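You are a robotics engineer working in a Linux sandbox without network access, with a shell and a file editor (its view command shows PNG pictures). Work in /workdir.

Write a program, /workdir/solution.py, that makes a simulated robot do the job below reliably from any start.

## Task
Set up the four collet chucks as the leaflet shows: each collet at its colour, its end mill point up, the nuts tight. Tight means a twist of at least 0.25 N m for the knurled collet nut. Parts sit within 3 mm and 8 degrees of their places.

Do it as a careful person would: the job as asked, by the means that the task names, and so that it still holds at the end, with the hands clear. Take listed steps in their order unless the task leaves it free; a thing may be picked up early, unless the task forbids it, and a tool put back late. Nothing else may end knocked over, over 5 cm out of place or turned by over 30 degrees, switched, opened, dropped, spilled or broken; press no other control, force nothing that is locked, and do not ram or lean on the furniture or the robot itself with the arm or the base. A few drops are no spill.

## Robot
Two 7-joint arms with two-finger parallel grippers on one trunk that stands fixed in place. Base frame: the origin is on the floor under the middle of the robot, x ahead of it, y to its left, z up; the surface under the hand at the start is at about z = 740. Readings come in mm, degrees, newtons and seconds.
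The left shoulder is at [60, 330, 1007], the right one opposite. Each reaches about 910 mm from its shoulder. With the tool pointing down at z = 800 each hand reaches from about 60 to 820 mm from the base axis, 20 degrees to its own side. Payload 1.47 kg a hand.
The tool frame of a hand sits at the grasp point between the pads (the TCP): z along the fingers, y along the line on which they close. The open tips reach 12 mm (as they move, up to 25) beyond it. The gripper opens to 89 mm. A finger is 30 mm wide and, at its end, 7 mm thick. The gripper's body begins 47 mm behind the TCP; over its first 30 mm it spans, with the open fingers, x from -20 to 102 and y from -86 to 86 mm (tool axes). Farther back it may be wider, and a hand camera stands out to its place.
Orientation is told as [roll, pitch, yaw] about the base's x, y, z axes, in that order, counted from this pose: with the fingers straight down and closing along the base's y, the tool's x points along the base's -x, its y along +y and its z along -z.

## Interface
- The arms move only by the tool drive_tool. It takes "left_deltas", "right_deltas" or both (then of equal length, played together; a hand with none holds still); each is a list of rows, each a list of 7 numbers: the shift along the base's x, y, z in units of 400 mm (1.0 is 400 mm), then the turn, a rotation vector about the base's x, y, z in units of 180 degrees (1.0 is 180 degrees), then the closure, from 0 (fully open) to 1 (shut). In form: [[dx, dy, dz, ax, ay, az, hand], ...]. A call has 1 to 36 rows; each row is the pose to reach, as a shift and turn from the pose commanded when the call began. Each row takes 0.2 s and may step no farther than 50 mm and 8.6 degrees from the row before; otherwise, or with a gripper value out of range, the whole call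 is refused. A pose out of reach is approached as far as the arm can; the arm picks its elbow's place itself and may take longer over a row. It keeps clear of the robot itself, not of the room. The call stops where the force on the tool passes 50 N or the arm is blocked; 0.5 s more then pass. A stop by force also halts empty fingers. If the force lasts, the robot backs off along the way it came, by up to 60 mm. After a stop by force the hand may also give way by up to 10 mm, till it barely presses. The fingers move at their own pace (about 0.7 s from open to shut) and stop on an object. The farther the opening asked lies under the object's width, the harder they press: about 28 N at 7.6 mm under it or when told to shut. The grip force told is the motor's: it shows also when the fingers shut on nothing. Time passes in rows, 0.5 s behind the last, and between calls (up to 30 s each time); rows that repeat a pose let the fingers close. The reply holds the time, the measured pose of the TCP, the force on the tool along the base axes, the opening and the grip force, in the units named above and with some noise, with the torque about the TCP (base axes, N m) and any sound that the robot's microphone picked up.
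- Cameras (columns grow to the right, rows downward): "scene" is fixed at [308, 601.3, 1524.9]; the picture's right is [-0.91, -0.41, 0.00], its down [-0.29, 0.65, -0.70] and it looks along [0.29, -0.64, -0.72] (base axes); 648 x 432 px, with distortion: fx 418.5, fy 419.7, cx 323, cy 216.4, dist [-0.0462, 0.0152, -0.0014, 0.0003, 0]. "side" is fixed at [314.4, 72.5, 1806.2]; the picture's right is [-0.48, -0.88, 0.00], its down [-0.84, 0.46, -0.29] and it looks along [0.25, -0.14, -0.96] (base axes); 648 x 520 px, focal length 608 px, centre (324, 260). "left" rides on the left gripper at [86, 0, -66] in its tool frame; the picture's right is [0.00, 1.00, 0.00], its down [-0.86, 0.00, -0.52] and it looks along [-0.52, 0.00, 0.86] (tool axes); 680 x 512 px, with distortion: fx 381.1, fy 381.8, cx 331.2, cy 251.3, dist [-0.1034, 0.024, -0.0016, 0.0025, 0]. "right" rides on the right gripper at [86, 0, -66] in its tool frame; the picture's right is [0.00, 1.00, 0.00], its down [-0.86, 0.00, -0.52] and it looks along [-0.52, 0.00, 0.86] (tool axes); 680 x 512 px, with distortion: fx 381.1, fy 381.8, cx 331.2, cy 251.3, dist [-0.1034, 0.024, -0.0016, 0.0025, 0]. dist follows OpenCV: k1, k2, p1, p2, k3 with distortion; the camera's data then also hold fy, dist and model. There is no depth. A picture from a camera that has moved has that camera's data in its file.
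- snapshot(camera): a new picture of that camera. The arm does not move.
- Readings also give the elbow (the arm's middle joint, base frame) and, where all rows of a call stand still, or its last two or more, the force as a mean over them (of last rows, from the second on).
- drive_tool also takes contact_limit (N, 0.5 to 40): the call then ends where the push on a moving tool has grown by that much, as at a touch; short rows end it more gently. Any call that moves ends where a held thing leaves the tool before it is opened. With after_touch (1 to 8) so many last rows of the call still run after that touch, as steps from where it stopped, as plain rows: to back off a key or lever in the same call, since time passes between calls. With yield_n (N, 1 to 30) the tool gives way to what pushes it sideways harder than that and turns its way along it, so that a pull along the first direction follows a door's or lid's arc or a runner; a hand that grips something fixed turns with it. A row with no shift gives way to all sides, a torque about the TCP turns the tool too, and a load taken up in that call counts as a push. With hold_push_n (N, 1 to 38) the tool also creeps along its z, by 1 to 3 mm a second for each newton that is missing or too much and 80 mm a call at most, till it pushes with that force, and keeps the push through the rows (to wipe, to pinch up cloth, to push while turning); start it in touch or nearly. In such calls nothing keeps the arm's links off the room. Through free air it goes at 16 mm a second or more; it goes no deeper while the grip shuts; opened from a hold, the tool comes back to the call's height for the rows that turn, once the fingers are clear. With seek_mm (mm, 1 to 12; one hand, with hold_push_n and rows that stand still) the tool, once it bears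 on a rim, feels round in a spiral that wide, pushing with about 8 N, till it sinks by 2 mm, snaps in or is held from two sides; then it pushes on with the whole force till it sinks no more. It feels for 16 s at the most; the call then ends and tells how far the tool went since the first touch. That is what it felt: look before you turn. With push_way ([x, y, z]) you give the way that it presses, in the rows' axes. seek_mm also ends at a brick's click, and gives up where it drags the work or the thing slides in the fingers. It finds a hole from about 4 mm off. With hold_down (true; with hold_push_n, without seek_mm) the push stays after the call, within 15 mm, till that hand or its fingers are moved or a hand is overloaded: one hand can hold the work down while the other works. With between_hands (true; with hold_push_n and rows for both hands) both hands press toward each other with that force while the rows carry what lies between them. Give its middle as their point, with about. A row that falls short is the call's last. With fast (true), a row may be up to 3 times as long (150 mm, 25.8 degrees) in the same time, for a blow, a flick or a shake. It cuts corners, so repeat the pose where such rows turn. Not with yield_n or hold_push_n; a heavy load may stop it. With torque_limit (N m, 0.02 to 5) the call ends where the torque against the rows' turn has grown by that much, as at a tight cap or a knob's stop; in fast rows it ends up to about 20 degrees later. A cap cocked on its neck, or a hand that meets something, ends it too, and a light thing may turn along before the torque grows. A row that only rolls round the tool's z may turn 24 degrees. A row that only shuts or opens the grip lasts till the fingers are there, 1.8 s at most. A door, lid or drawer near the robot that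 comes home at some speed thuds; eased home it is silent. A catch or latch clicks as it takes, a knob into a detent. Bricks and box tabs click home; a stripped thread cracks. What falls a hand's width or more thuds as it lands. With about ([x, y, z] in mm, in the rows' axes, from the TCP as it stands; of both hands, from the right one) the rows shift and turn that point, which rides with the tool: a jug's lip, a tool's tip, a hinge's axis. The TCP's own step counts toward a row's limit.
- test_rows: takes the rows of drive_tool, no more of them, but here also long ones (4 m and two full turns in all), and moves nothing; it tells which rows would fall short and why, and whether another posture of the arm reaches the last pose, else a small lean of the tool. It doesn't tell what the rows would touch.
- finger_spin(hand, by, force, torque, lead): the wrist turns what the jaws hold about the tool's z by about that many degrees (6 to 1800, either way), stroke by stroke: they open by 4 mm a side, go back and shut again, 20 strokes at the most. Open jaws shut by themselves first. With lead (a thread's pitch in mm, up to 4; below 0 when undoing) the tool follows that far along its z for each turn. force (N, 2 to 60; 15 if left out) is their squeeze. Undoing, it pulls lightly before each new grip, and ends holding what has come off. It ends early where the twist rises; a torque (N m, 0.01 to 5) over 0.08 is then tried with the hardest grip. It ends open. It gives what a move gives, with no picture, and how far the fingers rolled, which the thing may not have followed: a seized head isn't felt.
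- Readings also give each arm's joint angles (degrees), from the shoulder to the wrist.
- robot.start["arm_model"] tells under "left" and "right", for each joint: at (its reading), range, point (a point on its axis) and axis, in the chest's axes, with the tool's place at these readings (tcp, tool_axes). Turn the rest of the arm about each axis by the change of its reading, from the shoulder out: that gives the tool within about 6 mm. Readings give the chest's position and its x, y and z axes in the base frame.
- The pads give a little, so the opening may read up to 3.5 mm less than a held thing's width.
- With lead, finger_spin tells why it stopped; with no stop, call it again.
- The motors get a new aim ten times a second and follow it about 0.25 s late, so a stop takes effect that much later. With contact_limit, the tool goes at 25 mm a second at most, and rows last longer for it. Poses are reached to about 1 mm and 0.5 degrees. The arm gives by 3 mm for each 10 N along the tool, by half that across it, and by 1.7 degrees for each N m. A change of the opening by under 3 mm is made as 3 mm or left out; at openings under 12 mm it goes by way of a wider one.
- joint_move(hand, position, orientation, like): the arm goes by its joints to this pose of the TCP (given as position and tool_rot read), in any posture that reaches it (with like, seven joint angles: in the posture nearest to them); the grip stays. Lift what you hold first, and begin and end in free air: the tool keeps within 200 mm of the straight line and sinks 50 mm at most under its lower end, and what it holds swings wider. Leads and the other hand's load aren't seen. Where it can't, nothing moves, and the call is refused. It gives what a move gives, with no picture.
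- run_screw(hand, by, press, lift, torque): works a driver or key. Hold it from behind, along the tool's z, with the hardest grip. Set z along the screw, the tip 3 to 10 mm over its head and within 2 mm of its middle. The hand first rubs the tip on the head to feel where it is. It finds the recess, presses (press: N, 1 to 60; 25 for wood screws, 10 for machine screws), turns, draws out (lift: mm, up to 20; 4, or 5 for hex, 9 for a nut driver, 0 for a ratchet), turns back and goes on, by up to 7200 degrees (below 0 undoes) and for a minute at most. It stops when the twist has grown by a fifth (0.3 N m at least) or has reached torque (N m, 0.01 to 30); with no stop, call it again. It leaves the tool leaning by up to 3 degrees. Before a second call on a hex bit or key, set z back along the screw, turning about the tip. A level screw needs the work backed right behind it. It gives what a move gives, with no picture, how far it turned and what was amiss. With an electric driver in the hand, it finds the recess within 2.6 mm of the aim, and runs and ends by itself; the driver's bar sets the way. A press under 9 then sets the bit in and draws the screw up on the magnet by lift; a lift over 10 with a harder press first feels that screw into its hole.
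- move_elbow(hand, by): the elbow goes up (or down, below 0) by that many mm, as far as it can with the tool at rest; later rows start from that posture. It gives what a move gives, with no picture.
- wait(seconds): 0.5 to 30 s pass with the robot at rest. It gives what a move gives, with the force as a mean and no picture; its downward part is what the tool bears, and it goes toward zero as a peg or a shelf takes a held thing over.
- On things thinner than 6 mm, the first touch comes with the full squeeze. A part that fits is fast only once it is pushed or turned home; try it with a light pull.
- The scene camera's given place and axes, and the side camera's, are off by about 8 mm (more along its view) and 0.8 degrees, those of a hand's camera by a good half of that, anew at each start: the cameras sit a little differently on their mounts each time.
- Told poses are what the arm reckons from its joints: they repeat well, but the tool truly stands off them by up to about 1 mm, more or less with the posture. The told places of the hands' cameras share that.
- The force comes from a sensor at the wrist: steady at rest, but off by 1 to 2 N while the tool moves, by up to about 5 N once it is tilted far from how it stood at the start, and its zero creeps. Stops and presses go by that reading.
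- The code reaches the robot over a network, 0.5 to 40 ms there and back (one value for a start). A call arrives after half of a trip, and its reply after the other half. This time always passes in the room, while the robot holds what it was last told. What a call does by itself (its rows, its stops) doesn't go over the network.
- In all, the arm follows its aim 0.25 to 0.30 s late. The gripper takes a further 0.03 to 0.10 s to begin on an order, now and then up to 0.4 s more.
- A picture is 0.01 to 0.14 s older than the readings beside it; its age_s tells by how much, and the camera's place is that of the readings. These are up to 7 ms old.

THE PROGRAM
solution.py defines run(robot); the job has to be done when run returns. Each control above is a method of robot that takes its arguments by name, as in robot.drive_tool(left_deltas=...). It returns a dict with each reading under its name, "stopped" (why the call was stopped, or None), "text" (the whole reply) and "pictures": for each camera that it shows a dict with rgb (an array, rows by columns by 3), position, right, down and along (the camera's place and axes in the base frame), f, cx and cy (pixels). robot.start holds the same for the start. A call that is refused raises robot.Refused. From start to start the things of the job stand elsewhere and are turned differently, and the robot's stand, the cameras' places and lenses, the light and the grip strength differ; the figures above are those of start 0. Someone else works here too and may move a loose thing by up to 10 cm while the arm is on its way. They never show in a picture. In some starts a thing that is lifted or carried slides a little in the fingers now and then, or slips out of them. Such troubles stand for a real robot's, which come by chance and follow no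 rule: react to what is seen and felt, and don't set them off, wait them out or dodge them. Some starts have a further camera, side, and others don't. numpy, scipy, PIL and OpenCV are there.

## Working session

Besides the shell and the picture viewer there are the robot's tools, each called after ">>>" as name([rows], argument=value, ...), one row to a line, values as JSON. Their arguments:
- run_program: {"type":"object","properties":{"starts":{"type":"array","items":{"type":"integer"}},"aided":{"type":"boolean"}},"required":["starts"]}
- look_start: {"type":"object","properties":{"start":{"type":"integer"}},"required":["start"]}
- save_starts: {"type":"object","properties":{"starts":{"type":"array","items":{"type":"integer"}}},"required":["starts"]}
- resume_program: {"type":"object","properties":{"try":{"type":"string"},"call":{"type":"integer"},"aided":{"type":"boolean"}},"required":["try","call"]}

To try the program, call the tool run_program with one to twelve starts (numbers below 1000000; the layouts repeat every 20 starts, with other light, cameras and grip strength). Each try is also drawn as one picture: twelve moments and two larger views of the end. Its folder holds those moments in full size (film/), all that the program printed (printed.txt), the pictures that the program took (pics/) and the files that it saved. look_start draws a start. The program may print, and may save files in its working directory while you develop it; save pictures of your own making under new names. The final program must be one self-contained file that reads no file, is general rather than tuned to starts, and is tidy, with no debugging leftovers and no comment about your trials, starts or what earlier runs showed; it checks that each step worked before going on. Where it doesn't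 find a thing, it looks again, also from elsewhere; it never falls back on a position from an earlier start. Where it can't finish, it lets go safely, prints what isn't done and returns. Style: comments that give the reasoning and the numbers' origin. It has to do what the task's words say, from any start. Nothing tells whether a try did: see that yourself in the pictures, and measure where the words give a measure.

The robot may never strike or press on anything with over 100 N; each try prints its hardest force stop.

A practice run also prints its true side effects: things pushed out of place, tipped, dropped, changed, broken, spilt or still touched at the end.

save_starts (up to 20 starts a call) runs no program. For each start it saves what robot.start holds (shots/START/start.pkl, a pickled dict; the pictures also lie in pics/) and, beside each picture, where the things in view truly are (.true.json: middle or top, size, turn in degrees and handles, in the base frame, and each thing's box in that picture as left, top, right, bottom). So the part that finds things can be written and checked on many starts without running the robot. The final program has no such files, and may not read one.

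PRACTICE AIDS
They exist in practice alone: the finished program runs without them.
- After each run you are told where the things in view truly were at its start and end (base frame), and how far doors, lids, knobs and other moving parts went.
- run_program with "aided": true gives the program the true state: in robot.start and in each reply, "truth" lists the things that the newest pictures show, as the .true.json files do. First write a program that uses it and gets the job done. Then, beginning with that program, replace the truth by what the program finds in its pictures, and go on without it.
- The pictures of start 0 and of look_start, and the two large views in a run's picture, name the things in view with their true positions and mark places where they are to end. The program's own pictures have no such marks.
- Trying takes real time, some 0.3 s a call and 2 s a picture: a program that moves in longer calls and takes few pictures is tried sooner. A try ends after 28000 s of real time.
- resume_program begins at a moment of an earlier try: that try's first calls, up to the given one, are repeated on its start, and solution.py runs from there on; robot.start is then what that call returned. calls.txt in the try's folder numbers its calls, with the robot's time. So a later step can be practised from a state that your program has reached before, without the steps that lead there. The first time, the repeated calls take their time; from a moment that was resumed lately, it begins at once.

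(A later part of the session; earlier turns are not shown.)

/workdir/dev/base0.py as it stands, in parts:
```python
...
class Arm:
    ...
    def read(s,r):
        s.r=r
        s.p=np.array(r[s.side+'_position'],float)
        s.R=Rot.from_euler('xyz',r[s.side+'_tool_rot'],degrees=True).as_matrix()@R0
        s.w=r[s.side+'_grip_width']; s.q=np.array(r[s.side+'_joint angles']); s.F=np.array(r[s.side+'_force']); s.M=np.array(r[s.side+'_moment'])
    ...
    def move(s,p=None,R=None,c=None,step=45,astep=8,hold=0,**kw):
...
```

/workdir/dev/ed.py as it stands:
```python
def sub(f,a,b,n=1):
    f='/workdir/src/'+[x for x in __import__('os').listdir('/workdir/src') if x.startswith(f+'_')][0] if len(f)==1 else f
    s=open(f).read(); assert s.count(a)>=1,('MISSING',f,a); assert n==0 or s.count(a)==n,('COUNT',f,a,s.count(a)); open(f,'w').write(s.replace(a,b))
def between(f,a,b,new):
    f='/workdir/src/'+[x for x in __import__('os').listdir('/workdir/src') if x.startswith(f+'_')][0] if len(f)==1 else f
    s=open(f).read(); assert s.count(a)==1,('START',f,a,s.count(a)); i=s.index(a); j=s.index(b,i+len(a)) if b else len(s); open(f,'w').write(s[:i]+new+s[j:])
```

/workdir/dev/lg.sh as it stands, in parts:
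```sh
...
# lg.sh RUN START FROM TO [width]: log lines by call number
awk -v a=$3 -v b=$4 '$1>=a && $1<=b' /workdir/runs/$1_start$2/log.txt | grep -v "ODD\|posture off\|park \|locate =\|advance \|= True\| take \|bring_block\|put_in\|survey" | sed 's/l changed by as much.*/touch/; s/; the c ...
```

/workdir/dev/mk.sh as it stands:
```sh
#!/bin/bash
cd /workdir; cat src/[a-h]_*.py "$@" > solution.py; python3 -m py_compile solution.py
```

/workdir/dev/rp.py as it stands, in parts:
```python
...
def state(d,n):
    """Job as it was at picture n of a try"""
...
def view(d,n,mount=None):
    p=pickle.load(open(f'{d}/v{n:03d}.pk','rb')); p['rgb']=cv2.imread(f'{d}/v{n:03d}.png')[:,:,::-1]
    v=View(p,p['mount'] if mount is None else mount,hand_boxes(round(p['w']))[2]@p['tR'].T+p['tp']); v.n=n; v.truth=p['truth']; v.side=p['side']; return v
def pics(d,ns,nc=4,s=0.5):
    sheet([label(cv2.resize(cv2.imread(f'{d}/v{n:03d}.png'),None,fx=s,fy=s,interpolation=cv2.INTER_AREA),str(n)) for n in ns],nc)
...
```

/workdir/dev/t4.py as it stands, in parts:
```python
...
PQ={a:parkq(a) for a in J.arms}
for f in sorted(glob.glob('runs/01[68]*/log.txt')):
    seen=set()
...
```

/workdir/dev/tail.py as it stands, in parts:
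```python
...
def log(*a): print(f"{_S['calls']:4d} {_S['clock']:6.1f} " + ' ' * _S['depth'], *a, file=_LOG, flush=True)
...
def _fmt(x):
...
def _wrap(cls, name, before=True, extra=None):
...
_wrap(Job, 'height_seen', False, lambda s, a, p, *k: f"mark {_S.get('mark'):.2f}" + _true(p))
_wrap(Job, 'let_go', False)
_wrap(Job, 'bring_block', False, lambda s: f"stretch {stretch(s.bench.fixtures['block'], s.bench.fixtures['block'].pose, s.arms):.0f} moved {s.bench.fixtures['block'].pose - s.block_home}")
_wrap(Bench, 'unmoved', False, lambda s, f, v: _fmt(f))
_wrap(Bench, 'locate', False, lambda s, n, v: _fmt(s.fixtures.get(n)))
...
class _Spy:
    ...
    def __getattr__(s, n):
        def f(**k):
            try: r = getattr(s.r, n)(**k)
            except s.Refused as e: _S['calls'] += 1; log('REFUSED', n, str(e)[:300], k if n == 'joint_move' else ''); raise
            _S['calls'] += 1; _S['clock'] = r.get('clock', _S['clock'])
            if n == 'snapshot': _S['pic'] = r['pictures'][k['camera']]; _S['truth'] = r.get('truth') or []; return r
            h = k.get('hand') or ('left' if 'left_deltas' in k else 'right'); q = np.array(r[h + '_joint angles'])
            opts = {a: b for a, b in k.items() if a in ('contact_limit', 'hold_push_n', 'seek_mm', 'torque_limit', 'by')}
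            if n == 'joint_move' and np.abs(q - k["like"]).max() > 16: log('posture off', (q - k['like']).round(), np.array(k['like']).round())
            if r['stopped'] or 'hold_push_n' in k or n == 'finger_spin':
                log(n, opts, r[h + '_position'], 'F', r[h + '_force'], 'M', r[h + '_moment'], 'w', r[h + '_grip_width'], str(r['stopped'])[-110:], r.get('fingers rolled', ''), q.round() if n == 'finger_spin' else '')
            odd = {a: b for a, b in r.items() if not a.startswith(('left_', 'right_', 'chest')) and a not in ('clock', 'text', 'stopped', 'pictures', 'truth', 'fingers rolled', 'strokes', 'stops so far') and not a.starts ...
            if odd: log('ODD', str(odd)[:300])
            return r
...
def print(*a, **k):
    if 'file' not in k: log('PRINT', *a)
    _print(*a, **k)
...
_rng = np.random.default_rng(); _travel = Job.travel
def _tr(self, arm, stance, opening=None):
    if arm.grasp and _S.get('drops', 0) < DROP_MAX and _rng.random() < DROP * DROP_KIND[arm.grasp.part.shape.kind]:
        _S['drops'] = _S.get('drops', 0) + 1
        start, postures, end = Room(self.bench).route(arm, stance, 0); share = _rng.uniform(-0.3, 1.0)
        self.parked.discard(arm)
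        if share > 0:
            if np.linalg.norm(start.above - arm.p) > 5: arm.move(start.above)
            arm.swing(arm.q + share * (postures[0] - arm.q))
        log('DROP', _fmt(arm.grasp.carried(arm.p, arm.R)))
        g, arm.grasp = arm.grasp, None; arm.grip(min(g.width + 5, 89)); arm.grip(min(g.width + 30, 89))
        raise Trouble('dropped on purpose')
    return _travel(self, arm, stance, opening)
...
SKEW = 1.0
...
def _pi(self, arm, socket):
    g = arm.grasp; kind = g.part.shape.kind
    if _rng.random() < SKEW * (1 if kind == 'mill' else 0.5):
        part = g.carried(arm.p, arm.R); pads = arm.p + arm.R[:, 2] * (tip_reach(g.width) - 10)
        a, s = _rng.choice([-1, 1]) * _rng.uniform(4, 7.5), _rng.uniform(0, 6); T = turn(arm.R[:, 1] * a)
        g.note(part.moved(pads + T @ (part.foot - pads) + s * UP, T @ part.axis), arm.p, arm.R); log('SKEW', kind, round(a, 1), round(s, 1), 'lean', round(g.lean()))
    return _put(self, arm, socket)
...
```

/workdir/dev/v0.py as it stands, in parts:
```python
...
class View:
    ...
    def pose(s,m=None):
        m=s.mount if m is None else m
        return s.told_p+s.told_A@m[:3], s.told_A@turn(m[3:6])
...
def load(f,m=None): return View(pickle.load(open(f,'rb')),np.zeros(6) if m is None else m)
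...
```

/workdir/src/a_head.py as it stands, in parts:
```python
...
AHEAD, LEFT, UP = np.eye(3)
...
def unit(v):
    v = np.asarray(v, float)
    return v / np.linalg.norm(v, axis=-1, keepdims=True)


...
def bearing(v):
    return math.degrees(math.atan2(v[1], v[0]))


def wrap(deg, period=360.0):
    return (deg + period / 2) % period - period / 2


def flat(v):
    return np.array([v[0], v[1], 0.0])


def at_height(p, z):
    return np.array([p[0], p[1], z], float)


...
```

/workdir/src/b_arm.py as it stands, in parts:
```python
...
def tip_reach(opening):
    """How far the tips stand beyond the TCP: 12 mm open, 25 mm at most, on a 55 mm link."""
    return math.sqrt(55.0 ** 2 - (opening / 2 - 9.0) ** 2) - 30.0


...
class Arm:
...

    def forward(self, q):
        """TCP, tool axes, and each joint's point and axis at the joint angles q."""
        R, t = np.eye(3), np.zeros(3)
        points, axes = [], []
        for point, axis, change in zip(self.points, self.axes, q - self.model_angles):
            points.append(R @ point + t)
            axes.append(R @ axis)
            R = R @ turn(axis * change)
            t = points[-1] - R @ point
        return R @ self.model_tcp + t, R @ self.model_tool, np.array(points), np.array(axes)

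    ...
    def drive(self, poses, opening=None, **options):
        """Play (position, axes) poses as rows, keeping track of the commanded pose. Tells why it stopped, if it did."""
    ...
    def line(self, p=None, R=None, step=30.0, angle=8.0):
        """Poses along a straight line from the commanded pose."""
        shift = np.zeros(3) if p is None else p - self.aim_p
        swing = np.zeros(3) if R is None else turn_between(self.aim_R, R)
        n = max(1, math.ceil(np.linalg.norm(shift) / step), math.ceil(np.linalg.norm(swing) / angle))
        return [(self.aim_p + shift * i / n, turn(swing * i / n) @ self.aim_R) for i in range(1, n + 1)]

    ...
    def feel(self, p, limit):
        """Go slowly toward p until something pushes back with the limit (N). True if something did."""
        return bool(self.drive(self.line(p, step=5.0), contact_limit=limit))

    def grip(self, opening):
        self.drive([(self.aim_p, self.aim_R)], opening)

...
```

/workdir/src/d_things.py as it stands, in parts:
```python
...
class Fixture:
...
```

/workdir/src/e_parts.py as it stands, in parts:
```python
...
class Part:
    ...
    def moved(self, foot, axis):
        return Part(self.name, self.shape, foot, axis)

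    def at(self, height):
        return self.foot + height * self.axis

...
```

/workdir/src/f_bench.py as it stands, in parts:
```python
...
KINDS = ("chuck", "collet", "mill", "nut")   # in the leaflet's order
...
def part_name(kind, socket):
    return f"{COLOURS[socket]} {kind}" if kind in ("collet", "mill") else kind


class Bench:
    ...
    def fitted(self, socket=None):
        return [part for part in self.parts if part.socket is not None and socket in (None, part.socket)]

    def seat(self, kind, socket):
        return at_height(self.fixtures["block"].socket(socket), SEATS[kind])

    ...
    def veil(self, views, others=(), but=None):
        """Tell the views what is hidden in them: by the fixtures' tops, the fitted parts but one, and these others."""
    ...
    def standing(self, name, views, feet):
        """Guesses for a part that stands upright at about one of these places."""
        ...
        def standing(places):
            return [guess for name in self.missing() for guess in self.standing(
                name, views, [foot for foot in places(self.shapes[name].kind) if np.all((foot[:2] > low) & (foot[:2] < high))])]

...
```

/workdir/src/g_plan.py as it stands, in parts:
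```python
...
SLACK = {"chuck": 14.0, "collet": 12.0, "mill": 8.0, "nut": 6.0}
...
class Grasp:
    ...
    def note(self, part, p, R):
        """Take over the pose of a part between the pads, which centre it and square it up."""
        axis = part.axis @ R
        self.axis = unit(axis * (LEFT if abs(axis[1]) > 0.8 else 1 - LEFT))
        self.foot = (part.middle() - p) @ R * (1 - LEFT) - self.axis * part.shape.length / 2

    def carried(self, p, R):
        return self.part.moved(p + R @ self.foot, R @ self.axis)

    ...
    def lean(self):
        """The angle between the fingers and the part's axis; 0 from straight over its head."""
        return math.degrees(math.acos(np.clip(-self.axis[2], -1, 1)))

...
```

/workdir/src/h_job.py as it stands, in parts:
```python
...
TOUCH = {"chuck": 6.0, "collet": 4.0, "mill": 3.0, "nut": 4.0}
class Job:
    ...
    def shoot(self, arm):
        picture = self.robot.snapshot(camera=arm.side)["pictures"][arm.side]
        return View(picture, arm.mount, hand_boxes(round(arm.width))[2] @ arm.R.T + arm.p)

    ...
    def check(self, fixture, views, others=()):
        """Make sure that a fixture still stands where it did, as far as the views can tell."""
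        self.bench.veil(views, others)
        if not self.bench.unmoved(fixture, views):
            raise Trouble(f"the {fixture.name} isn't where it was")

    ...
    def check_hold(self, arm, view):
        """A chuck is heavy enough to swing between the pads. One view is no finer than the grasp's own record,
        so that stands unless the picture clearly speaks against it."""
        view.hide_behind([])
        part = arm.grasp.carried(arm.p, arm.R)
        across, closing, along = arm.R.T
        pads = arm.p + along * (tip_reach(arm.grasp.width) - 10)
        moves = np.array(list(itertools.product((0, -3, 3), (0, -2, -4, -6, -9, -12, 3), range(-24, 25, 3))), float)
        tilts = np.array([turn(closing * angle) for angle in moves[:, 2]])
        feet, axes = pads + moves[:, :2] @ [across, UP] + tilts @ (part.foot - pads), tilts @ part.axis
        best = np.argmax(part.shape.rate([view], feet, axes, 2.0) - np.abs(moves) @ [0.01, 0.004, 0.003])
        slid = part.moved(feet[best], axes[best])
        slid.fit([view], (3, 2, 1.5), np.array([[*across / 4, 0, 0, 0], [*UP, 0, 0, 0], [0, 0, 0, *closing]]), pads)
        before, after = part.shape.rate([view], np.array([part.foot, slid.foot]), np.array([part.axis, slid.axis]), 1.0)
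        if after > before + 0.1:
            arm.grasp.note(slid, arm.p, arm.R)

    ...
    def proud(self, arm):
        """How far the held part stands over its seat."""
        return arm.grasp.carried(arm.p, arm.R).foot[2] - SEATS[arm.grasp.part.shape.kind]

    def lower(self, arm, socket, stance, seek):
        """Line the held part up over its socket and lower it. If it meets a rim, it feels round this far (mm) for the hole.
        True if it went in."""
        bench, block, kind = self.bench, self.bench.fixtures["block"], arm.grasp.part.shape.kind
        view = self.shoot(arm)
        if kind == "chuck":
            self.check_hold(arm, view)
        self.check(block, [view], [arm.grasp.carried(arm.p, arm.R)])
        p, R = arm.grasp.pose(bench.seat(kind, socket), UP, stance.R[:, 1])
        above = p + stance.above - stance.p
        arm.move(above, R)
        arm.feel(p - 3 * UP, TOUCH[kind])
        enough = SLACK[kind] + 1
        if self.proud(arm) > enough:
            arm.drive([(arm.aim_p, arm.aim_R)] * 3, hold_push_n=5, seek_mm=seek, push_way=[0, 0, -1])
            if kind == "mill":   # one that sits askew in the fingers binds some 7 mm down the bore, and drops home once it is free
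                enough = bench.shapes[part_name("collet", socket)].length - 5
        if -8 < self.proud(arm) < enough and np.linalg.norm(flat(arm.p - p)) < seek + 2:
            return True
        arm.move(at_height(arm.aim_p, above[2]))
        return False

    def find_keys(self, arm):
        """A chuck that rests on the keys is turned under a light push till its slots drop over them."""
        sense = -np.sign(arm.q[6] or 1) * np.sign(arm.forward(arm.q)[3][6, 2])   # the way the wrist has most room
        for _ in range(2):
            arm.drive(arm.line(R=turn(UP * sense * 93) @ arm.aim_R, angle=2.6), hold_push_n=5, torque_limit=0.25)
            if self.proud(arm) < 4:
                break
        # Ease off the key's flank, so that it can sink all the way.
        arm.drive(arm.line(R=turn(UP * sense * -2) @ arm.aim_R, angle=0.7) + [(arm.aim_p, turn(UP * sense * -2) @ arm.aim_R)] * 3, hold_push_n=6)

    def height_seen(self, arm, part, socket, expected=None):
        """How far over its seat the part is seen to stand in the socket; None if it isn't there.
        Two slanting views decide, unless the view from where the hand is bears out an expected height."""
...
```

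```bash
cd /workdir && rm -rf runs/020* && cp src/* dev/src_019/ && cat > dev/x1.py <<'E'
exec(open('/workdir/dev/rp.py').read())
d='runs/016_start7'
best=[]
for n in range(0,360):
    try: p=pickle.load(open(f'{d}/v{n:03d}.pk','rb'))
    except: break
    if 'rack' not in p['fixtures']: continue
    r=np.r_[p['fixtures']['rack'][:2],770]; e=np.array(p['position']); t=unit(r-e)
    if t@np.array(p['along'])>0.8 and np.linalg.norm(r-e)<520: best.append((t[2],n,round(bearing(t))))
best.sort(reverse=True); print(best[:14])
sel=[]
for b in best:
    if all(abs(wrap(b[2]-s[2]))>30 for s in sel): sel.append(b)
pics(d,[s[1] for s in sel[:4]],2,0.8)
E
python3 dev/x1.py
```

```text
[(np.float64(-0.5480085811793145), 34, 91), (np.float64(-0.551326336867182), 14, 84), (np.float64(-0.5676624393962826), 353, 106), (np.float64(-0.5702147313898531), 357, 106), (np.float64(-0.5945745823342568), 31, 102), (np.float64(-0.5990778985893457), 19, 70), (np.float64(-0.614758760233012), 201, 118), (np.float64(-0.6201895165029568), 21, 107), (np.float64(-0.6353277594214368), 349, 105), (np.float64(-0.6457303388465949), 102, 118), (np.float64(-0.6472637749706184), 81, 119), (np.float64(-0.6477454542803022), 235, 119), (np.float64(-0.6478234235978012), 316, 118), (np.float64(-0.6480280487688403), 165, 119)]
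```

View /workdir/dev/v.png

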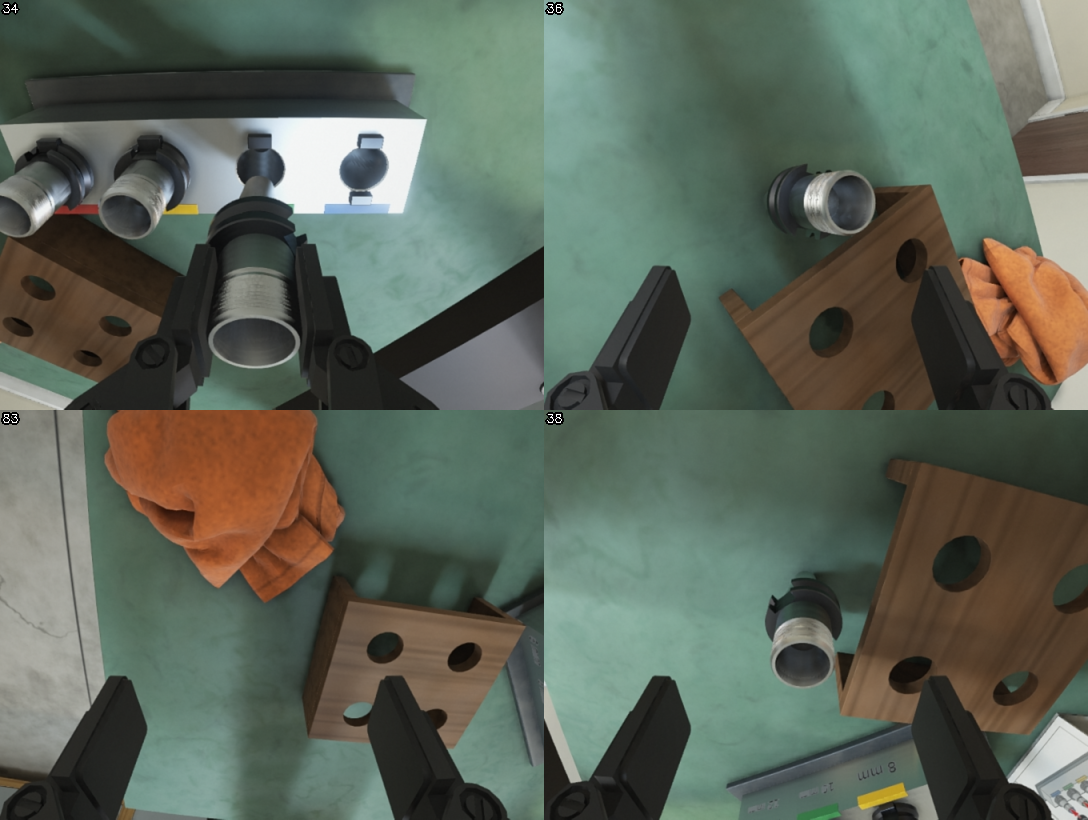

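```bash
cd /workdir && cat > dev/x1.py <<'E'
exec(open('/workdir/dev/rp.py').read())
import collections
R=collections.defaultdict(list)
for d in sorted(glob.glob('runs/016*')):
    L=[l.split() for l in open(d+'/log.txt')]
    sv=[int(l[0]) for l in L if len(l)>2 and l[2]=='survey']; lo=[int(l[0]) for l in L if len(l)>4 and l[2]=='locate' and l[5].startswith('block')]
    P=[pickle.load(open(f,'rb')) for f in sorted(glob.glob(d+'/v*.pk'))]
    for a in sv[1:8]:
        b=min([x for x in lo if x>a] or [0])
        ns=[n for n,p in enumerate(P) if a<p['calls']<=b]
        if len(ns)<10: continue
        J,B,arm,p=state(d,ns[-1]); vs=[view(d,n) for n in ns]
        for s in range(4):
            f=B.fitted(s)
            if f:
                top=max(f,key=lambda q:KINDS.index(q.shape.kind)); B.veil(vs,but=top)
                g=B.standing(top.name,vs,[top.foot]); R[top.shape.kind,'there'].append(g[0].score if g else -1)
            if len(f)<4:
                k=KINDS[len(f)]; B.veil(vs)
                g=B.standing(part_name(k,s),vs,[B.seat(k,s)]); R[k,'absent'].append(g[0].score if g else -1)
for k in sorted(R): print(k,len(R[k]),np.percentile(R[k],[0,10,50,90,100]))
E
time python3 dev/x1.py
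```

```text
Traceback (most recent call last):
  File "/workdir/dev/x1.py", line 20, in <module>
    g=B.standing(part_name(k,s),vs,[B.seat(k,s)]); R[k,'absent'].append(g[0].score if g else -1)
                                    ~~~~~~^^^^^
  File "f_bench", line 116, in seat
KeyError: 'block'

real	0m30.772s
user	0m31.468s
sys	0m0.589s
```

```bash
cd /workdir && sed -i 's/        for s in range(4):/        for s in range(4*("block" in B.fixtures)):/' dev/x1.py && time python3 dev/x1.py
```

```text
('chuck', 'absent') 4 [0.18 0.31 0.63 0.66 0.66]
('chuck', 'there') 33 [0.45 0.47 0.69 0.76 0.79]
('collet', 'absent') 33 [-1.   -0.76  0.34  0.5   0.75]
('collet', 'there') 63 [-1.    0.51  0.72  0.81  0.84]
('mill', 'absent') 63 [-0.    0.01  0.08  0.19  0.29]
('mill', 'there') 3 [0.33 0.36 0.44 0.46 0.47]
('nut', 'absent') 3 [0.09 0.09 0.09 0.23 0.26]
('nut', 'there') 1 [0.47 0.47 0.47 0.47 0.47]
real	1m3.114s
user	1m4.726s
sys	0m0.992s
```

```bash
cd /workdir && cat > dev/x2.py <<'E'
exec(open('dev/ed.py').read())
between('h','    def lower(self, arm, socket, stance, seek):','    def find_keys','''    def lower(self, arm, socket, stance, seek):
        """Line the held part up over its socket and lower it. If it meets a rim, it feels round this far (mm) for the hole.
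        True if it went in."""
        bench, block, kind = self.bench, self.bench.fixtures["block"], arm.grasp.part.shape.kind
        view = self.shoot(arm)
        if kind == "chuck":
            self.check_hold(arm, view)
        self.check(block, [view], [arm.load()])
        p, R = arm.grasp.pose(bench.seat(kind, socket), UP, stance.R[:, 1])
        above = p + stance.above - stance.p
        arm.move(above, R)
        arm.feel(p - 3 * UP, TOUCH[kind])
        touch = self.proud(arm)
        if touch > SLACK[kind] + 1:
            arm.seek(seek)
        if kind == "mill" and SLACK[kind] + 1 < self.proud(arm) < touch - 3:
            self.straighten(arm, bench.seat(kind, socket))
            arm.seek(2)
        # A nut that is round the collet can't get away, whereas one that is drawn up askew takes the chuck with it.
        enough = 15 if kind == "nut" else SLACK[kind] + 1
        if -8 < self.proud(arm) < enough and np.linalg.norm(flat(arm.load().foot - bench.seat(kind, socket))) < seek + 2:
            return True
        arm.move(at_height(arm.aim_p, above[2]))
        return False

    def straighten(self, arm, seat):
        """An end mill that has swung between the pads binds once its foot is in the bore.
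        The bore's place tells how far it has swung, and the hand turns about the foot to make up for that."""
        mill = arm.load()
        foot, held = at_height(seat, mill.foot[2]), mill.at((arm.pads() - mill.foot) @ mill.axis)
        arm.grasp.note(mill.moved(foot, held - foot), arm.p, arm.R)
        arm.drive(arm.line(*arm.grasp.pose(arm.load().foot, UP, arm.R[:, 1]), angle=1.5))

''')
sub('b','''    def grip(self, opening):''','''    def seek(self, width):
        """Push down lightly, feeling round in a spiral this wide (mm) for a hole."""
        self.drive([(self.aim_p, self.aim_R)] * 3, hold_push_n=5, seek_mm=width, push_way=[0, 0, -1])

    def grip(self, opening):''')
sub('b','''    def forward(self, q):''','''    def load(self):
        """The part that the hand holds, where it is now."""
        return self.grasp.carried(self.p, self.R)

    def pads(self):
        """About where the pads bear on what they hold."""
        return self.p + self.R[:, 2] * (tip_reach(self.grasp.width) - 10)

    def forward(self, q):''')
sub('h','''        across, closing, along = arm.R.T
        pads = arm.p + along * (tip_reach(arm.grasp.width) - 10)
''','''        across, closing, pads = arm.R[:, 0], arm.R[:, 1], arm.pads()
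''')
sub('h','arm.grasp.carried(arm.p, arm.R)','arm.load()',0)
sub('dev/tail.py',"if _rng.random() < SKEW * (1 if kind == 'mill' else 0.5):","if g.lean() < 70 and _rng.random() < SKEW * (0.9 if kind in ('mill', 'nut') else 0.3):")
sub('dev/tail.py',"_wrap(Job, 'let_go', False)","_wrap(Job, 'let_go', False); _wrap(Job, 'straighten', False, lambda s, a, _: _fmt(a.grasp))")
sub('dev/tail.py',"str(r['stopped'])[-110:]","str(r['stopped'])[:150]")
sub('dev/tail.py',"_wrap(Bench, 'unmoved', False, lambda s, f, v: _fmt(f))","""_ffit = Fixture.fit
def _ff(self, views, *a):
    b = self.pose; r = _ffit(self, views, *a); _S['fit'] = f"{self.name} v{views[0].n if views else ''} {r:.2f} d{self.pose - b}"; return r
Fixture.fit = _ff
_wrap(Bench, 'unmoved', False, lambda s, f, v: _S.pop('fit', 'few'))""")
E
python3 dev/x2.py; dev/mk.sh dev/tail.py; sed -i 's/ODD\\|posture off/ODD\\|unmoved = True\\|posture off/; s/s\/l changed by as much.\*\/touch\//s\/stopped.*changed by as much.*\/touch\//' dev/lg.sh; cat dev/lg.sh
```

```text
#!/bin/bash
# lg.sh RUN START FROM TO [width]: log lines by call number
awk -v a=$3 -v b=$4 '$1>=a && $1<=b' /workdir/runs/$1_start$2/log.txt | grep -v "ODD\|unmoved = True\|posture off\|park \|locate =\|advance \|= True\| take \|bring_block\|put_in\|survey" | sed 's/stopped.*changed by as much.*/touch/; s/; the commanded pose.*//; s/ {.hand.*//; s/  */ /g; s/\[ /[/g; s/= None //; s/\. / /g; s/\.\]/]/g' | cut -d' ' -f2,4- | cut -c1-${5:-190}
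```

>>> run_program(starts=[120,123,132,135], aided=true)

```text
start 120: the program ran to its end; ended at 1373 s after 675 calls; force stops 0; side effects: none; picture: runs/021_start120/film.png
truly, at the start (base frame, mm): setting block middle [551.0, 27.0, 774.0], turned -52.0 degrees; collet chuck middle [530.0, 360.0, 808.0], turned 90.0 degrees; red collet middle [587.0, -246.0, 763.0], turned 90.0 degrees; six millimetre end mill middle [647.0, -314.0, 774.0], turned 90.0 degrees; collet chuck middle [465.0, 300.0, 792.0], turned -55.0 degrees; yellow collet middle [718.0, -431.0, 757.0], turned 86.0 degrees; eight millimetre end mill middle [647.0, -178.0, 777.0], turned 90.0 degrees; collet chuck middle [610.0, 360.0, 808.0], turned 180.0 degrees; green collet middle [587.0, -178.0, 763.0], turned 90.0 degrees; ten millimetre end mill middle [647.0, -382.0, 782.0], turned 90.0 degrees; collet chuck middle [610.0, 280.0, 808.0], turned 90.0 degrees; blue collet middle [587.0, -314.0, 763.0], turned 90.0 degrees; twelve millimetre end mill middle [647.0, -246.0, 787.0], turned 90.0 degrees; knurled collet nut middle [521.0, -178.0, 767.0], turned 90.0 degrees; knurled collet nut middle [521.0, -246.0, 767.0], turned 90.0 degrees; knurled collet nut middle [473.0, -320.0, 759.0], turned 59.0 degrees
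truly, at the end (base frame, mm): setting block middle [551.0, 27.0, 774.0], turned -52.0 degrees; collet chuck middle [487.0, 111.0, 806.0], turned 127.0 degrees; red collet middle [487.0, 111.0, 850.0], turned 115.0 degrees; six millimetre end mill middle [487.0, 111.0, 861.0], turned -152.0 degrees; collet chuck middle [614.0, -56.0, 806.0], turned -53.0 degrees; yellow collet middle [529.0, 55.0, 850.0], turned 129.0 degrees; eight millimetre end mill middle [529.0, 55.0, 864.0], turned 68.0 degrees; collet chuck middle [529.0, 55.0, 806.0], turned -51.0 degrees; green collet middle [572.0, -1.0, 850.0], turned 140.0 degrees; ten millimetre end mill middle [572.0, -1.0, 869.0], turned 170.0 degrees; collet chuck middle [572.0, -1.0, 806.0], turned 129.0 degrees; blue collet middle [614.0, -56.0, 850.0], turned 108.0 degrees; twelve millimetre end mill middle [614.0, -56.0, 874.0], turned -173.0 degrees; knurled collet nut middle [487.0, 111.0, 861.0], turned 111.0 degrees; knurled collet nut middle [529.0, 55.0, 861.0], turned 69.0 degrees; knurled collet nut middle [614.0, -56.0, 861.0], turned 14.0 degrees
collet for the yellow socket: the yellow collet isn't where it was; looking again
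mill for the green socket: the part slipped out of the right hand; looking again
mill for the green socket: the part slipped out of the left hand; looking again
The red chuck is set up.
The yellow chuck is set up.
The green chuck is set up.
The blue chuck is set up.

start 123: the program ran to its end; ended at 1362 s after 595 calls; force stops 0; side effects: none; picture: runs/021_start123/film.png
truly, at the start (base frame, mm): setting block middle [609.0, 77.0, 774.0], turned -27.0 degrees; collet chuck middle [562.0, 413.0, 808.0], turned 99.0 degrees; red collet middle [644.0, -189.0, 763.0], turned 91.0 degrees; six millimetre end mill middle [705.0, -257.0, 774.0], turned 91.0 degrees; collet chuck middle [512.0, 304.0, 792.0], turned 25.0 degrees; yellow collet middle [666.0, -453.0, 757.0], turned -61.0 degrees; eight millimetre end mill middle [703.0, -121.0, 777.0], turned 91.0 degrees; collet chuck middle [641.0, 425.0, 808.0], turned -171.0 degrees; green collet middle [643.0, -121.0, 763.0], turned 91.0 degrees; ten millimetre end mill middle [706.0, -325.0, 782.0], turned 91.0 degrees; collet chuck middle [653.0, 346.0, 808.0], turned 99.0 degrees; blue collet middle [645.0, -257.0, 763.0], turned 91.0 degrees; twelve millimetre end mill middle [704.0, -189.0, 787.0], turned 91.0 degrees; knurled collet nut middle [577.0, -122.0, 767.0], turned 91.0 degrees; knurled collet nut middle [578.0, -190.0, 767.0], turned 91.0 degrees; knurled collet nut middle [523.0, -294.0, 751.0], turned 167.0 degrees
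truly, at the end (base frame, mm): setting block middle [581.0, 94.0, 774.0], turned -27.0 degrees; collet chuck middle [612.0, 78.0, 806.0], turned 154.0 degrees; red collet middle [487.0, 141.0, 850.0], turned -145.0 degrees; six millimetre end mill middle [487.0, 141.0, 861.0], turned 150.0 degrees; collet chuck middle [674.0, 46.0, 806.0], turned 154.0 degrees; yellow collet middle [549.0, 110.0, 850.0], turned -177.0 degrees; eight millimetre end mill middle [549.0, 110.0, 864.0], turned 76.0 degrees; collet chuck middle [549.0, 109.0, 806.0], turned -27.0 degrees; green collet middle [612.0, 78.0, 850.0], turned 94.0 degrees; ten millimetre end mill middle [611.0, 77.0, 869.0], turned 152.0 degrees; collet chuck middle [487.0, 141.0, 806.0], turned 154.0 degrees; blue collet middle [674.0, 46.0, 850.0], turned -176.0 degrees; twelve millimetre end mill middle [674.0, 45.0, 874.0], turned 151.0 degrees; knurled collet nut middle [487.0, 141.0, 861.0], turned 109.0 degrees; knurled collet nut middle [549.0, 109.0, 861.0], turned 64.0 degrees; knurled collet nut middle [674.0, 46.0, 861.0], turned -13.0 degrees
chuck for the red socket: the rack isn't where it was; looking again
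collet for the yellow socket: the yellow collet isn't where it was; looking again
The red chuck is set up.
The yellow chuck is set up.
The green chuck is set up.
The blue chuck is set up.

start 132: the program ran to its end; ended at 2565 s after 1484 calls; force stops 0; side effects: none; picture: runs/021_start132/film.png
truly, at the start (base frame, mm): setting block middle [586.0, 91.0, 774.0], turned 10.0 degrees; collet chuck middle [571.0, 426.0, 808.0], turned 95.0 degrees; red collet middle [637.0, -196.0, 763.0], turned 90.0 degrees; six millimetre end mill middle [697.0, -264.0, 774.0], turned 90.0 degrees; collet chuck middle [505.0, 315.0, 763.0], turned -75.0 degrees; yellow collet middle [771.0, -370.0, 757.0], turned 120.0 degrees; eight millimetre end mill middle [697.0, -128.0, 777.0], turned 90.0 degrees; collet chuck middle [650.0, 433.0, 808.0], turned -175.0 degrees; green collet middle [637.0, -128.0, 763.0], turned 90.0 degrees; ten millimetre end mill middle [697.0, -332.0, 782.0], turned 90.0 degrees; collet chuck middle [658.0, 353.0, 808.0], turned 95.0 degrees; blue collet middle [637.0, -264.0, 763.0], turned 90.0 degrees; twelve millimetre end mill middle [697.0, -196.0, 787.0], turned 90.0 degrees; knurled collet nut middle [571.0, -128.0, 767.0], turned 90.0 degrees; knurled collet nut middle [570.0, -210.0, 767.0], turned -101.0 degrees; knurled collet nut middle [553.0, -285.0, 767.0], turned -74.0 degrees
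truly, at the end (base frame, mm): setting block middle [586.0, 91.0, 774.0], turned 10.0 degrees; collet chuck middle [621.0, 97.0, 806.0], turned -169.0 degrees; red collet middle [483.0, 74.0, 850.0], turned -154.0 degrees; six millimetre end mill middle [364.0, -67.0, 769.0], turned 158.0 degrees; collet chuck middle [690.0, 109.0, 806.0], turned -170.0 degrees; yellow collet middle [552.0, 85.0, 850.0], turned 159.0 degrees; eight millimetre end mill middle [552.0, 85.0, 864.0], turned 91.0 degrees; collet chuck middle [552.0, 86.0, 806.0], turned -171.0 degrees; green collet middle [621.0, 97.0, 850.0], turned 130.0 degrees; ten millimetre end mill middle [621.0, 97.0, 869.0], turned -174.0 degrees; collet chuck middle [483.0, 73.0, 806.0], turned -171.0 degrees; blue collet middle [690.0, 108.0, 850.0], turned -170.0 degrees; twelve millimetre end mill middle [690.0, 108.0, 874.0], turned 124.0 degrees; knurled collet nut middle [552.0, 86.0, 861.0], turned 97.0 degrees; knurled collet nut middle [570.0, -210.0, 767.0], turned -101.0 degrees; knurled collet nut middle [621.0, 97.0, 861.0], turned -16.0 degrees
chuck for the blue socket: the right hand didn't arrive: out of reach; looking again
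chuck for the blue socket: the right hand didn't arrive: out of reach; looking again
chuck for the blue socket: the right hand didn't arrive: out of reach; looking again
chuck for the blue socket: the right hand didn't arrive: out of reach; looking again
mill for the red socket: the right arm can't bring the mill to its socket; looking again
mill for the red socket: the right hand found 0.0 mm in place of 57.0; looking again
mill for the red socket: the red mill isn't where it was; looking again
mill for the red socket: the right hand found 0.0 mm in place of 6.0; looking again
mill for the red socket: the right hand found 0.0 mm in place of 57.0; looking again
mill for the red socket: the right hand found 0.0 mm in place of 6.0; looking again
mill for the red socket: the left arm can't bring the mill to its socket; looking again
mill for the red socket: the right hand found 0.0 mm in place of 6.0; looking again
mill for the red socket: the right hand found 0.0 mm in place of 6.0; looking again
mill for the red socket: the right hand found 0.0 mm in place of 6.0; looking again
mill for the red socket: the right hand found 0.0 mm in place of 57.0; looking again
mill for the red socket: the red mill isn't where it was; looking again
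mill for the red socket: no hand gets at the red mill; looking again
mill for the red socket: no hand gets at the red mill; looking again
mill for the red socket: the red mill isn't where it was; looking again
mill for the red socket: the right hand found 0.0 mm in place of 57.0; looking again
The red chuck is NOT DONE, from its mill on.
The yellow chuck is set up.
The green chuck is set up.
The blue chuck is set up.

start 135: the program ran to its end; ended at 3216 s after 1489 calls; force stops 0; side effects: none; picture: runs/021_start135/film.png
truly, at the start (base frame, mm): setting block middle [668.0, 116.0, 774.0], turned 88.0 degrees; collet chuck middle [580.0, 410.0, 808.0], turned 90.0 degrees; red collet middle [637.0, -196.0, 763.0], turned 90.0 degrees; six millimetre end mill middle [697.0, -264.0, 774.0], turned 90.0 degrees; collet chuck middle [506.0, 288.0, 792.0], turned 132.0 degrees; yellow collet middle [613.0, -423.0, 757.0], turned 117.0 degrees; eight millimetre end mill middle [697.0, -128.0, 777.0], turned 90.0 degrees; collet chuck middle [660.0, 410.0, 808.0], turned 180.0 degrees; green collet middle [637.0, -128.0, 763.0], turned 90.0 degrees; ten millimetre end mill middle [697.0, -332.0, 782.0], turned 90.0 degrees; collet chuck middle [660.0, 330.0, 808.0], turned 90.0 degrees; blue collet middle [637.0, -264.0, 763.0], turned 90.0 degrees; twelve millimetre end mill middle [697.0, -196.0, 787.0], turned 90.0 degrees; knurled collet nut middle [571.0, -128.0, 767.0], turned 90.0 degrees; knurled collet nut middle [571.0, -196.0, 767.0], turned 90.0 degrees; knurled collet nut middle [498.0, -285.0, 751.0], turned -120.0 degrees
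truly, at the end (base frame, mm): setting block middle [668.0, 116.0, 774.0], turned 88.0 degrees; collet chuck middle [669.0, 151.0, 806.0], turned 88.0 degrees; red collet middle [665.0, 12.0, 850.0], turned 179.0 degrees; six millimetre end mill middle [670.0, -91.0, 743.0], turned 85.0 degrees; collet chuck middle [671.0, 221.0, 806.0], turned 88.0 degrees; yellow collet middle [667.0, 81.0, 850.0], turned 158.0 degrees; eight millimetre end mill middle [667.0, 82.0, 864.0], turned 84.0 degrees; collet chuck middle [665.0, 12.0, 806.0], turned -91.0 degrees; green collet middle [669.0, 151.0, 850.0], turned 96.0 degrees; ten millimetre end mill middle [669.0, 151.0, 869.0], turned 144.0 degrees; collet chuck middle [667.0, 82.0, 806.0], turned -91.0 degrees; blue collet middle [671.0, 221.0, 850.0], turned 178.0 degrees; twelve millimetre end mill middle [671.0, 220.0, 874.0], turned 124.0 degrees; knurled collet nut middle [667.0, 82.0, 861.0], turned 14.0 degrees; knurled collet nut middle [669.0, 151.0, 861.0], turned 130.0 degrees; knurled collet nut middle [498.0, -285.0, 751.0], turned -120.0 degrees
mill for the red socket: the mill isn't seen in the red socket; looking again
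mill for the red socket: no hand gets at the red mill; looking again
mill for the red socket: the right hand found 0.0 mm in place of 6.0; looking again
mill for the red socket: no hand gets at the red mill; looking again
mill for the yellow socket: the right arm can't bring the mill to its socket; looking again
mill for the red socket: no hand gets at the red mill; looking again
mill for the red socket: the red mill isn't where it was; looking again
mill for the red socket: no hand gets at the red mill; looking again
mill for the red socket: no hand gets at the red mill; looking again
nut for the yellow socket: the yellow nut is down, but not tight; looking again
mill for the red socket: no hand gets at the red mill; looking again
mill for the red socket: no hand gets at the red mill; looking again
mill for the red socket: no hand gets at the red mill; looking again
mill for the red socket: no hand gets at the red mill; looking again
mill for the red socket: no hand gets at the red mill; looking again
mill for the red socket: no hand gets at the red mill; looking again
mill for the red socket: no hand gets at the red mill; looking again
mill for the red socket: no hand gets at the red mill; looking again
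The red chuck is NOT DONE, from its mill on.
The yellow chuck is set up.
The green chuck is set up.
The blue chuck is set up.
```

```bash
cd /workdir && rm -rf runs/021*/pics; cat > dev/at.sh <<'E'
#!/bin/bash
# at.sh RUN START PATTERN NTH BEFORE AFTER [width]
n=$(grep "$3" /workdir/runs/$1_start$2/log.txt | sed -n "$4p" | awk '{print $1}'); /workdir/dev/lg.sh $1 $2 $((n-$5)) $((n+$6)) $7
E
chmod +x dev/at.sh; dev/at.sh 021 132 "didn't arrive" 1 14 0; echo; dev/at.sh 021 132 "didn't arrive" 2 4 0;  echo; dev/at.sh 021 123 "rack isn't" 1 1 0; echo; dev/at.sh 021 135 "isn't seen" 1 22 0 230; echo;  dev/at.sh 021 135 "not tight" 1 4 0 330
```

```text
151 lastlook 0.40 [-0.2 0.7 0 ] err[0.2 0.2 0 ] T90
154 close_on w31.6 off[0.6 -0.1 0.4] 
156 SKEW chuck 6.6 2.2 lean 38
158 REFUSED joint_move it found no way there; nothing moved
160 REFUSED joint_move it found no way there; nothing moved
162 REFUSED joint_move it found no way there; nothing moved
163 PRINT chuck for the blue socket: the right hand didn't arrive: out of reach; looking again
163 set_down right

162 REFUSED joint_move it found no way there; nothing moved
163 PRINT chuck for the blue socket: the right hand didn't arrive: out of reach; looking again
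163 set_down right
164 REFUSED joint_move it found no way there; nothing moved
165 PRINT chuck for the blue socket: the right hand didn't arrive: out of reach; looking again
165 set_down right

97 unmoved = False rack v33 0.15 d[2.3 0.5 0 ] 
97 PRINT chuck for the red socket: the rack isn't where it was; looking again

309 lastlook 0.31 [0.2 0.2 0 ] err[-0.5 -0.5 0.5] T0
312 close_on w5.9 off[0.5 0.5 -0.4] 
313 SKEW mill -6.8 5.8 lean 22
316 lower right 0 [c9.4 [660.3 12.6 889 ] z[4 -1 -9] q[34 35 0 77 -20 55 61]] 4
319 drive_tool {'contact_limit': 3.0} [660.0, 11.4, 928.8] F [0.1, 0.9, -0.1] M [-0.18, 0.02, -0.07] w 5.9 touch
320 drive_tool {'hold_push_n': 5, 'seek_mm': 4} [664.1, 6.6, 918.5] F [0.4, 1.8, -0.7] M [-0.27, -0.05, -0.11] w 5.9 stopped in row 3 (right hand): it sank and bears again, or is held from two sides
321 straighten G(red mill foot[-22.2 -0 51.5] ax[28.2 0 -49.9] o26) 
322 drive_tool {'hold_push_n': 5, 'seek_mm': 2} [660.9, 8.9, 894.8] F [-0.6, 1.1, 3.5] M [-0.35, -0.04, -0.19] w 5.9 None 
324 let_go = <red mill [667.3 7.1 867.7] t1 s0.00> 
324 confirm right <red mill [667.3 7.1 867.7] t1 s0.00> 0 0
331 height_seen mark -0.08 err[-5.5 101.6 124.4] T90 
331 PRINT mill for the red socket: the mill isn't seen in the red socket; looking again

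957 finger_spin {'by': 1800} [667.0, 81.7, 875.8] F [0.6, -0.4, 0.1] M [0.06, 0.08, 0.01] w 63.2 None 540.0 [1 46 33 73 -25 68 -154]
958 finger_spin {'by': 1800} [668.2, 81.2, 875.7] F [0.6, -0.3, 0.2] M [0.04, 0.07, 0.0] w 62.3 None 730.0 [-0 47 35 72 -27 68 -163]
959 finger_spin {'by': 1800} [667.8, 82.1, 875.1] F [0.6, -0.6, 0.1] M [0.1, 0.09, 0.0] w 62.3 None 900.0 [-1 47 36 72 -26 68 -163]
961 height_seen = -0.18 mark 0.53 err[0.7 1 -0.2] T0 
961 PRINT nut for the yellow socket: the yellow nut is down, but not tight; looking again
```

```bash
cd /workdir && dev/at.sh 021 135 "not tight" 1 16 0 200 | cut -c1-200 | head -12;  dev/at.sh 021 135 "not tight" 1 -60 90 200 | grep "spin\|height\|close"; echo; for s in 120 123 132 135; do grep -h "SKEW mill\|straighten\|seek_mm\|let_go.*mill" runs/021_start$s/log.txt | sed 's/.*SKEW mill/\nSK/; s/.*seek_mm.: \([0-9]\)} \(\[[^]]*\]\).* w [0-9.]* \(....\).*/seek\1\2\3/; s/.*straighten.*ax\(\[[^]]*\]\).*/STR\1/; s/.*let_go = <\([a-z]*\) mill \(\[[^]]*\]\).*/GO \1\2\n#/' | tr '\n' ' ' | sed 's/SK/\nSK/g' | sed 's/#.*//; s/  */ /g' | cut -c1-220; done
```

```text
946 let_go = <nut [666.4 81.8 865.1] t0 s0.00> 
946 confirm left <nut [666.4 81.8 865.1] t0 s0.00> 1 4.00
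947 height_seen = 4.39 mark 0.47 err[-0.8 0.9 0.4] T0 
947 tighten 1
953 close_on w41.9 off[0.2 0.7 0.1] 
954 finger_spin {'by': 1800} [665.8, 81.6, 876.6] F [0.6, -0.3, 0.1] M [0.04, 0.09, 0.01] w 63.2 None 1000.0 [3 46 31 71 -24 70 -157]
955 finger_spin {'by': 1800} [666.2, 81.5, 876.8] F [0.7, -0.4, 0.0] M [0.06, 0.1, 0.0] w 63.2 None 720.0 [2 46 33 71 -25 70 -156]
956 finger_spin {'by': 1800} [668.5, 82.2, 876.0] F [0.6, -0.3, 0.2] M [0.04, 0.1, 0.0] w 63.2 None 900.0 [1 47 33 71 -26 69 -155]
957 finger_spin {'by': 1800} [667.0, 81.7, 875.8] F [0.6, -0.4, 0.1] M [0.06, 0.08, 0.01] w 63.2 None 540.0 [1 46 33 73 -25 68 -154]
958 finger_spin {'by': 1800} [668.2, 81.2, 875.7] F [0.6, -0.3, 0.2] M [0.04, 0.07, 0.0] w 62.3 None 730.0 [-0 47 35 72 -27 68 -163]
959 finger_spin {'by': 1800} [667.8, 82.1, 875.1] F [0.6, -0.6, 0.1] M [0.1, 0.09, 0.0] w 62.3 None 900.0 [-1 47 36 72 -26 68 -163]
961 height_seen = -0.18 mark 0.53 err[0.7 1 -0.2] T0 

 
SK -4.2 1.5 lean 4 seek4[483.9, 110.1, 892.5]stop GO red[484.8 109.9 862.8] 
SK 6.1 2.0 lean 6 seek4[533.7, 58.2, 923.0]stop STR[ -2. 0. -57.3] seek2[529.5, 56.2, 897.7]None GO yellow[529.3 55.9 866. ] 
SK 7.2 0.2 lean 8 GO green[352.6 -88.2 747.8] 
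SK 5.2 2.3 lean 5 seek4[618.4, -53.8, 919.4]stop GO blue[617.5 -53.9 876.7] 
 
SK -4.9 3.2 lean 5 seek4[481.7, 141.6, 917.5]stop STR[ -0.9 -0. -57.3] seek2[487.6, 140.9, 892.3]None GO red[486.8 140.9 863.8] 
SK 4.8 3.8 lean 5 seek4[550.8, 105.6, 898.3]stop GO yellow[550.8 106.2 868.2] 
SK 5.5 1.4 lean 10 seek4[614.6, 77.4, 935.1]stop STR[ 14.4 0. -55.5] seek2[607.2, 77.8, 910.4]None GO green[611.4 77.8 869.8] 
seek4[484.6, 79.8, 886.8]stop 
SK -5.4 5.8 lean 5 GO red[363.8 -68.1 774.3] 
SK 4.7 0.7 lean 5 seek4[555.2, 81.6, 924.8]stop STR[ -0.2 0. -57.3] seek2[551.8, 85.2, 898.4]None GO yellow[552. 85.1 864.4] 
SK 7.0 0.2 lean 8 seek4[618.0, 96.7, 944.2]None seek7[624.9, 98.5, 934.1]stop STR[ 13.6 0. -55.7] seek2[617.8, 94.8, 909.8]None GO green[620.7 97. 868.4] 
SK -6.9 2.6 lean 37 seek4[677.0, 111.3, 921.8]stop GO blue[685.6 110.2 877.2] 
SK 6.1 5.8 lean 6 GO red[364.4 -68.7 774.2] 
 
SK -6.8 5.8 lean 22 seek4[664.1, 6.6, 918.5]stop STR[ 28.2 0. -49.9] seek2[660.9, 8.9, 894.8]None GO red[667.3 7.1 867.7] 
SK 6.4 2.1 lean 9 GO yellow[397.1 0.2 772.6] 
SK -6.2 2.8 lean 36 seek4[657.2, 151.1, 910.1]stop GO green[665.4 151. 871. ] 
SK 6.8 3.9 lean 23 seek4[666.4, 219.4, 922.7]stop GO blue[671.1 221.9 876.7] dev/at.sh: line 3: n--60: arithmetic syntax error in expression (error token is "60")
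```

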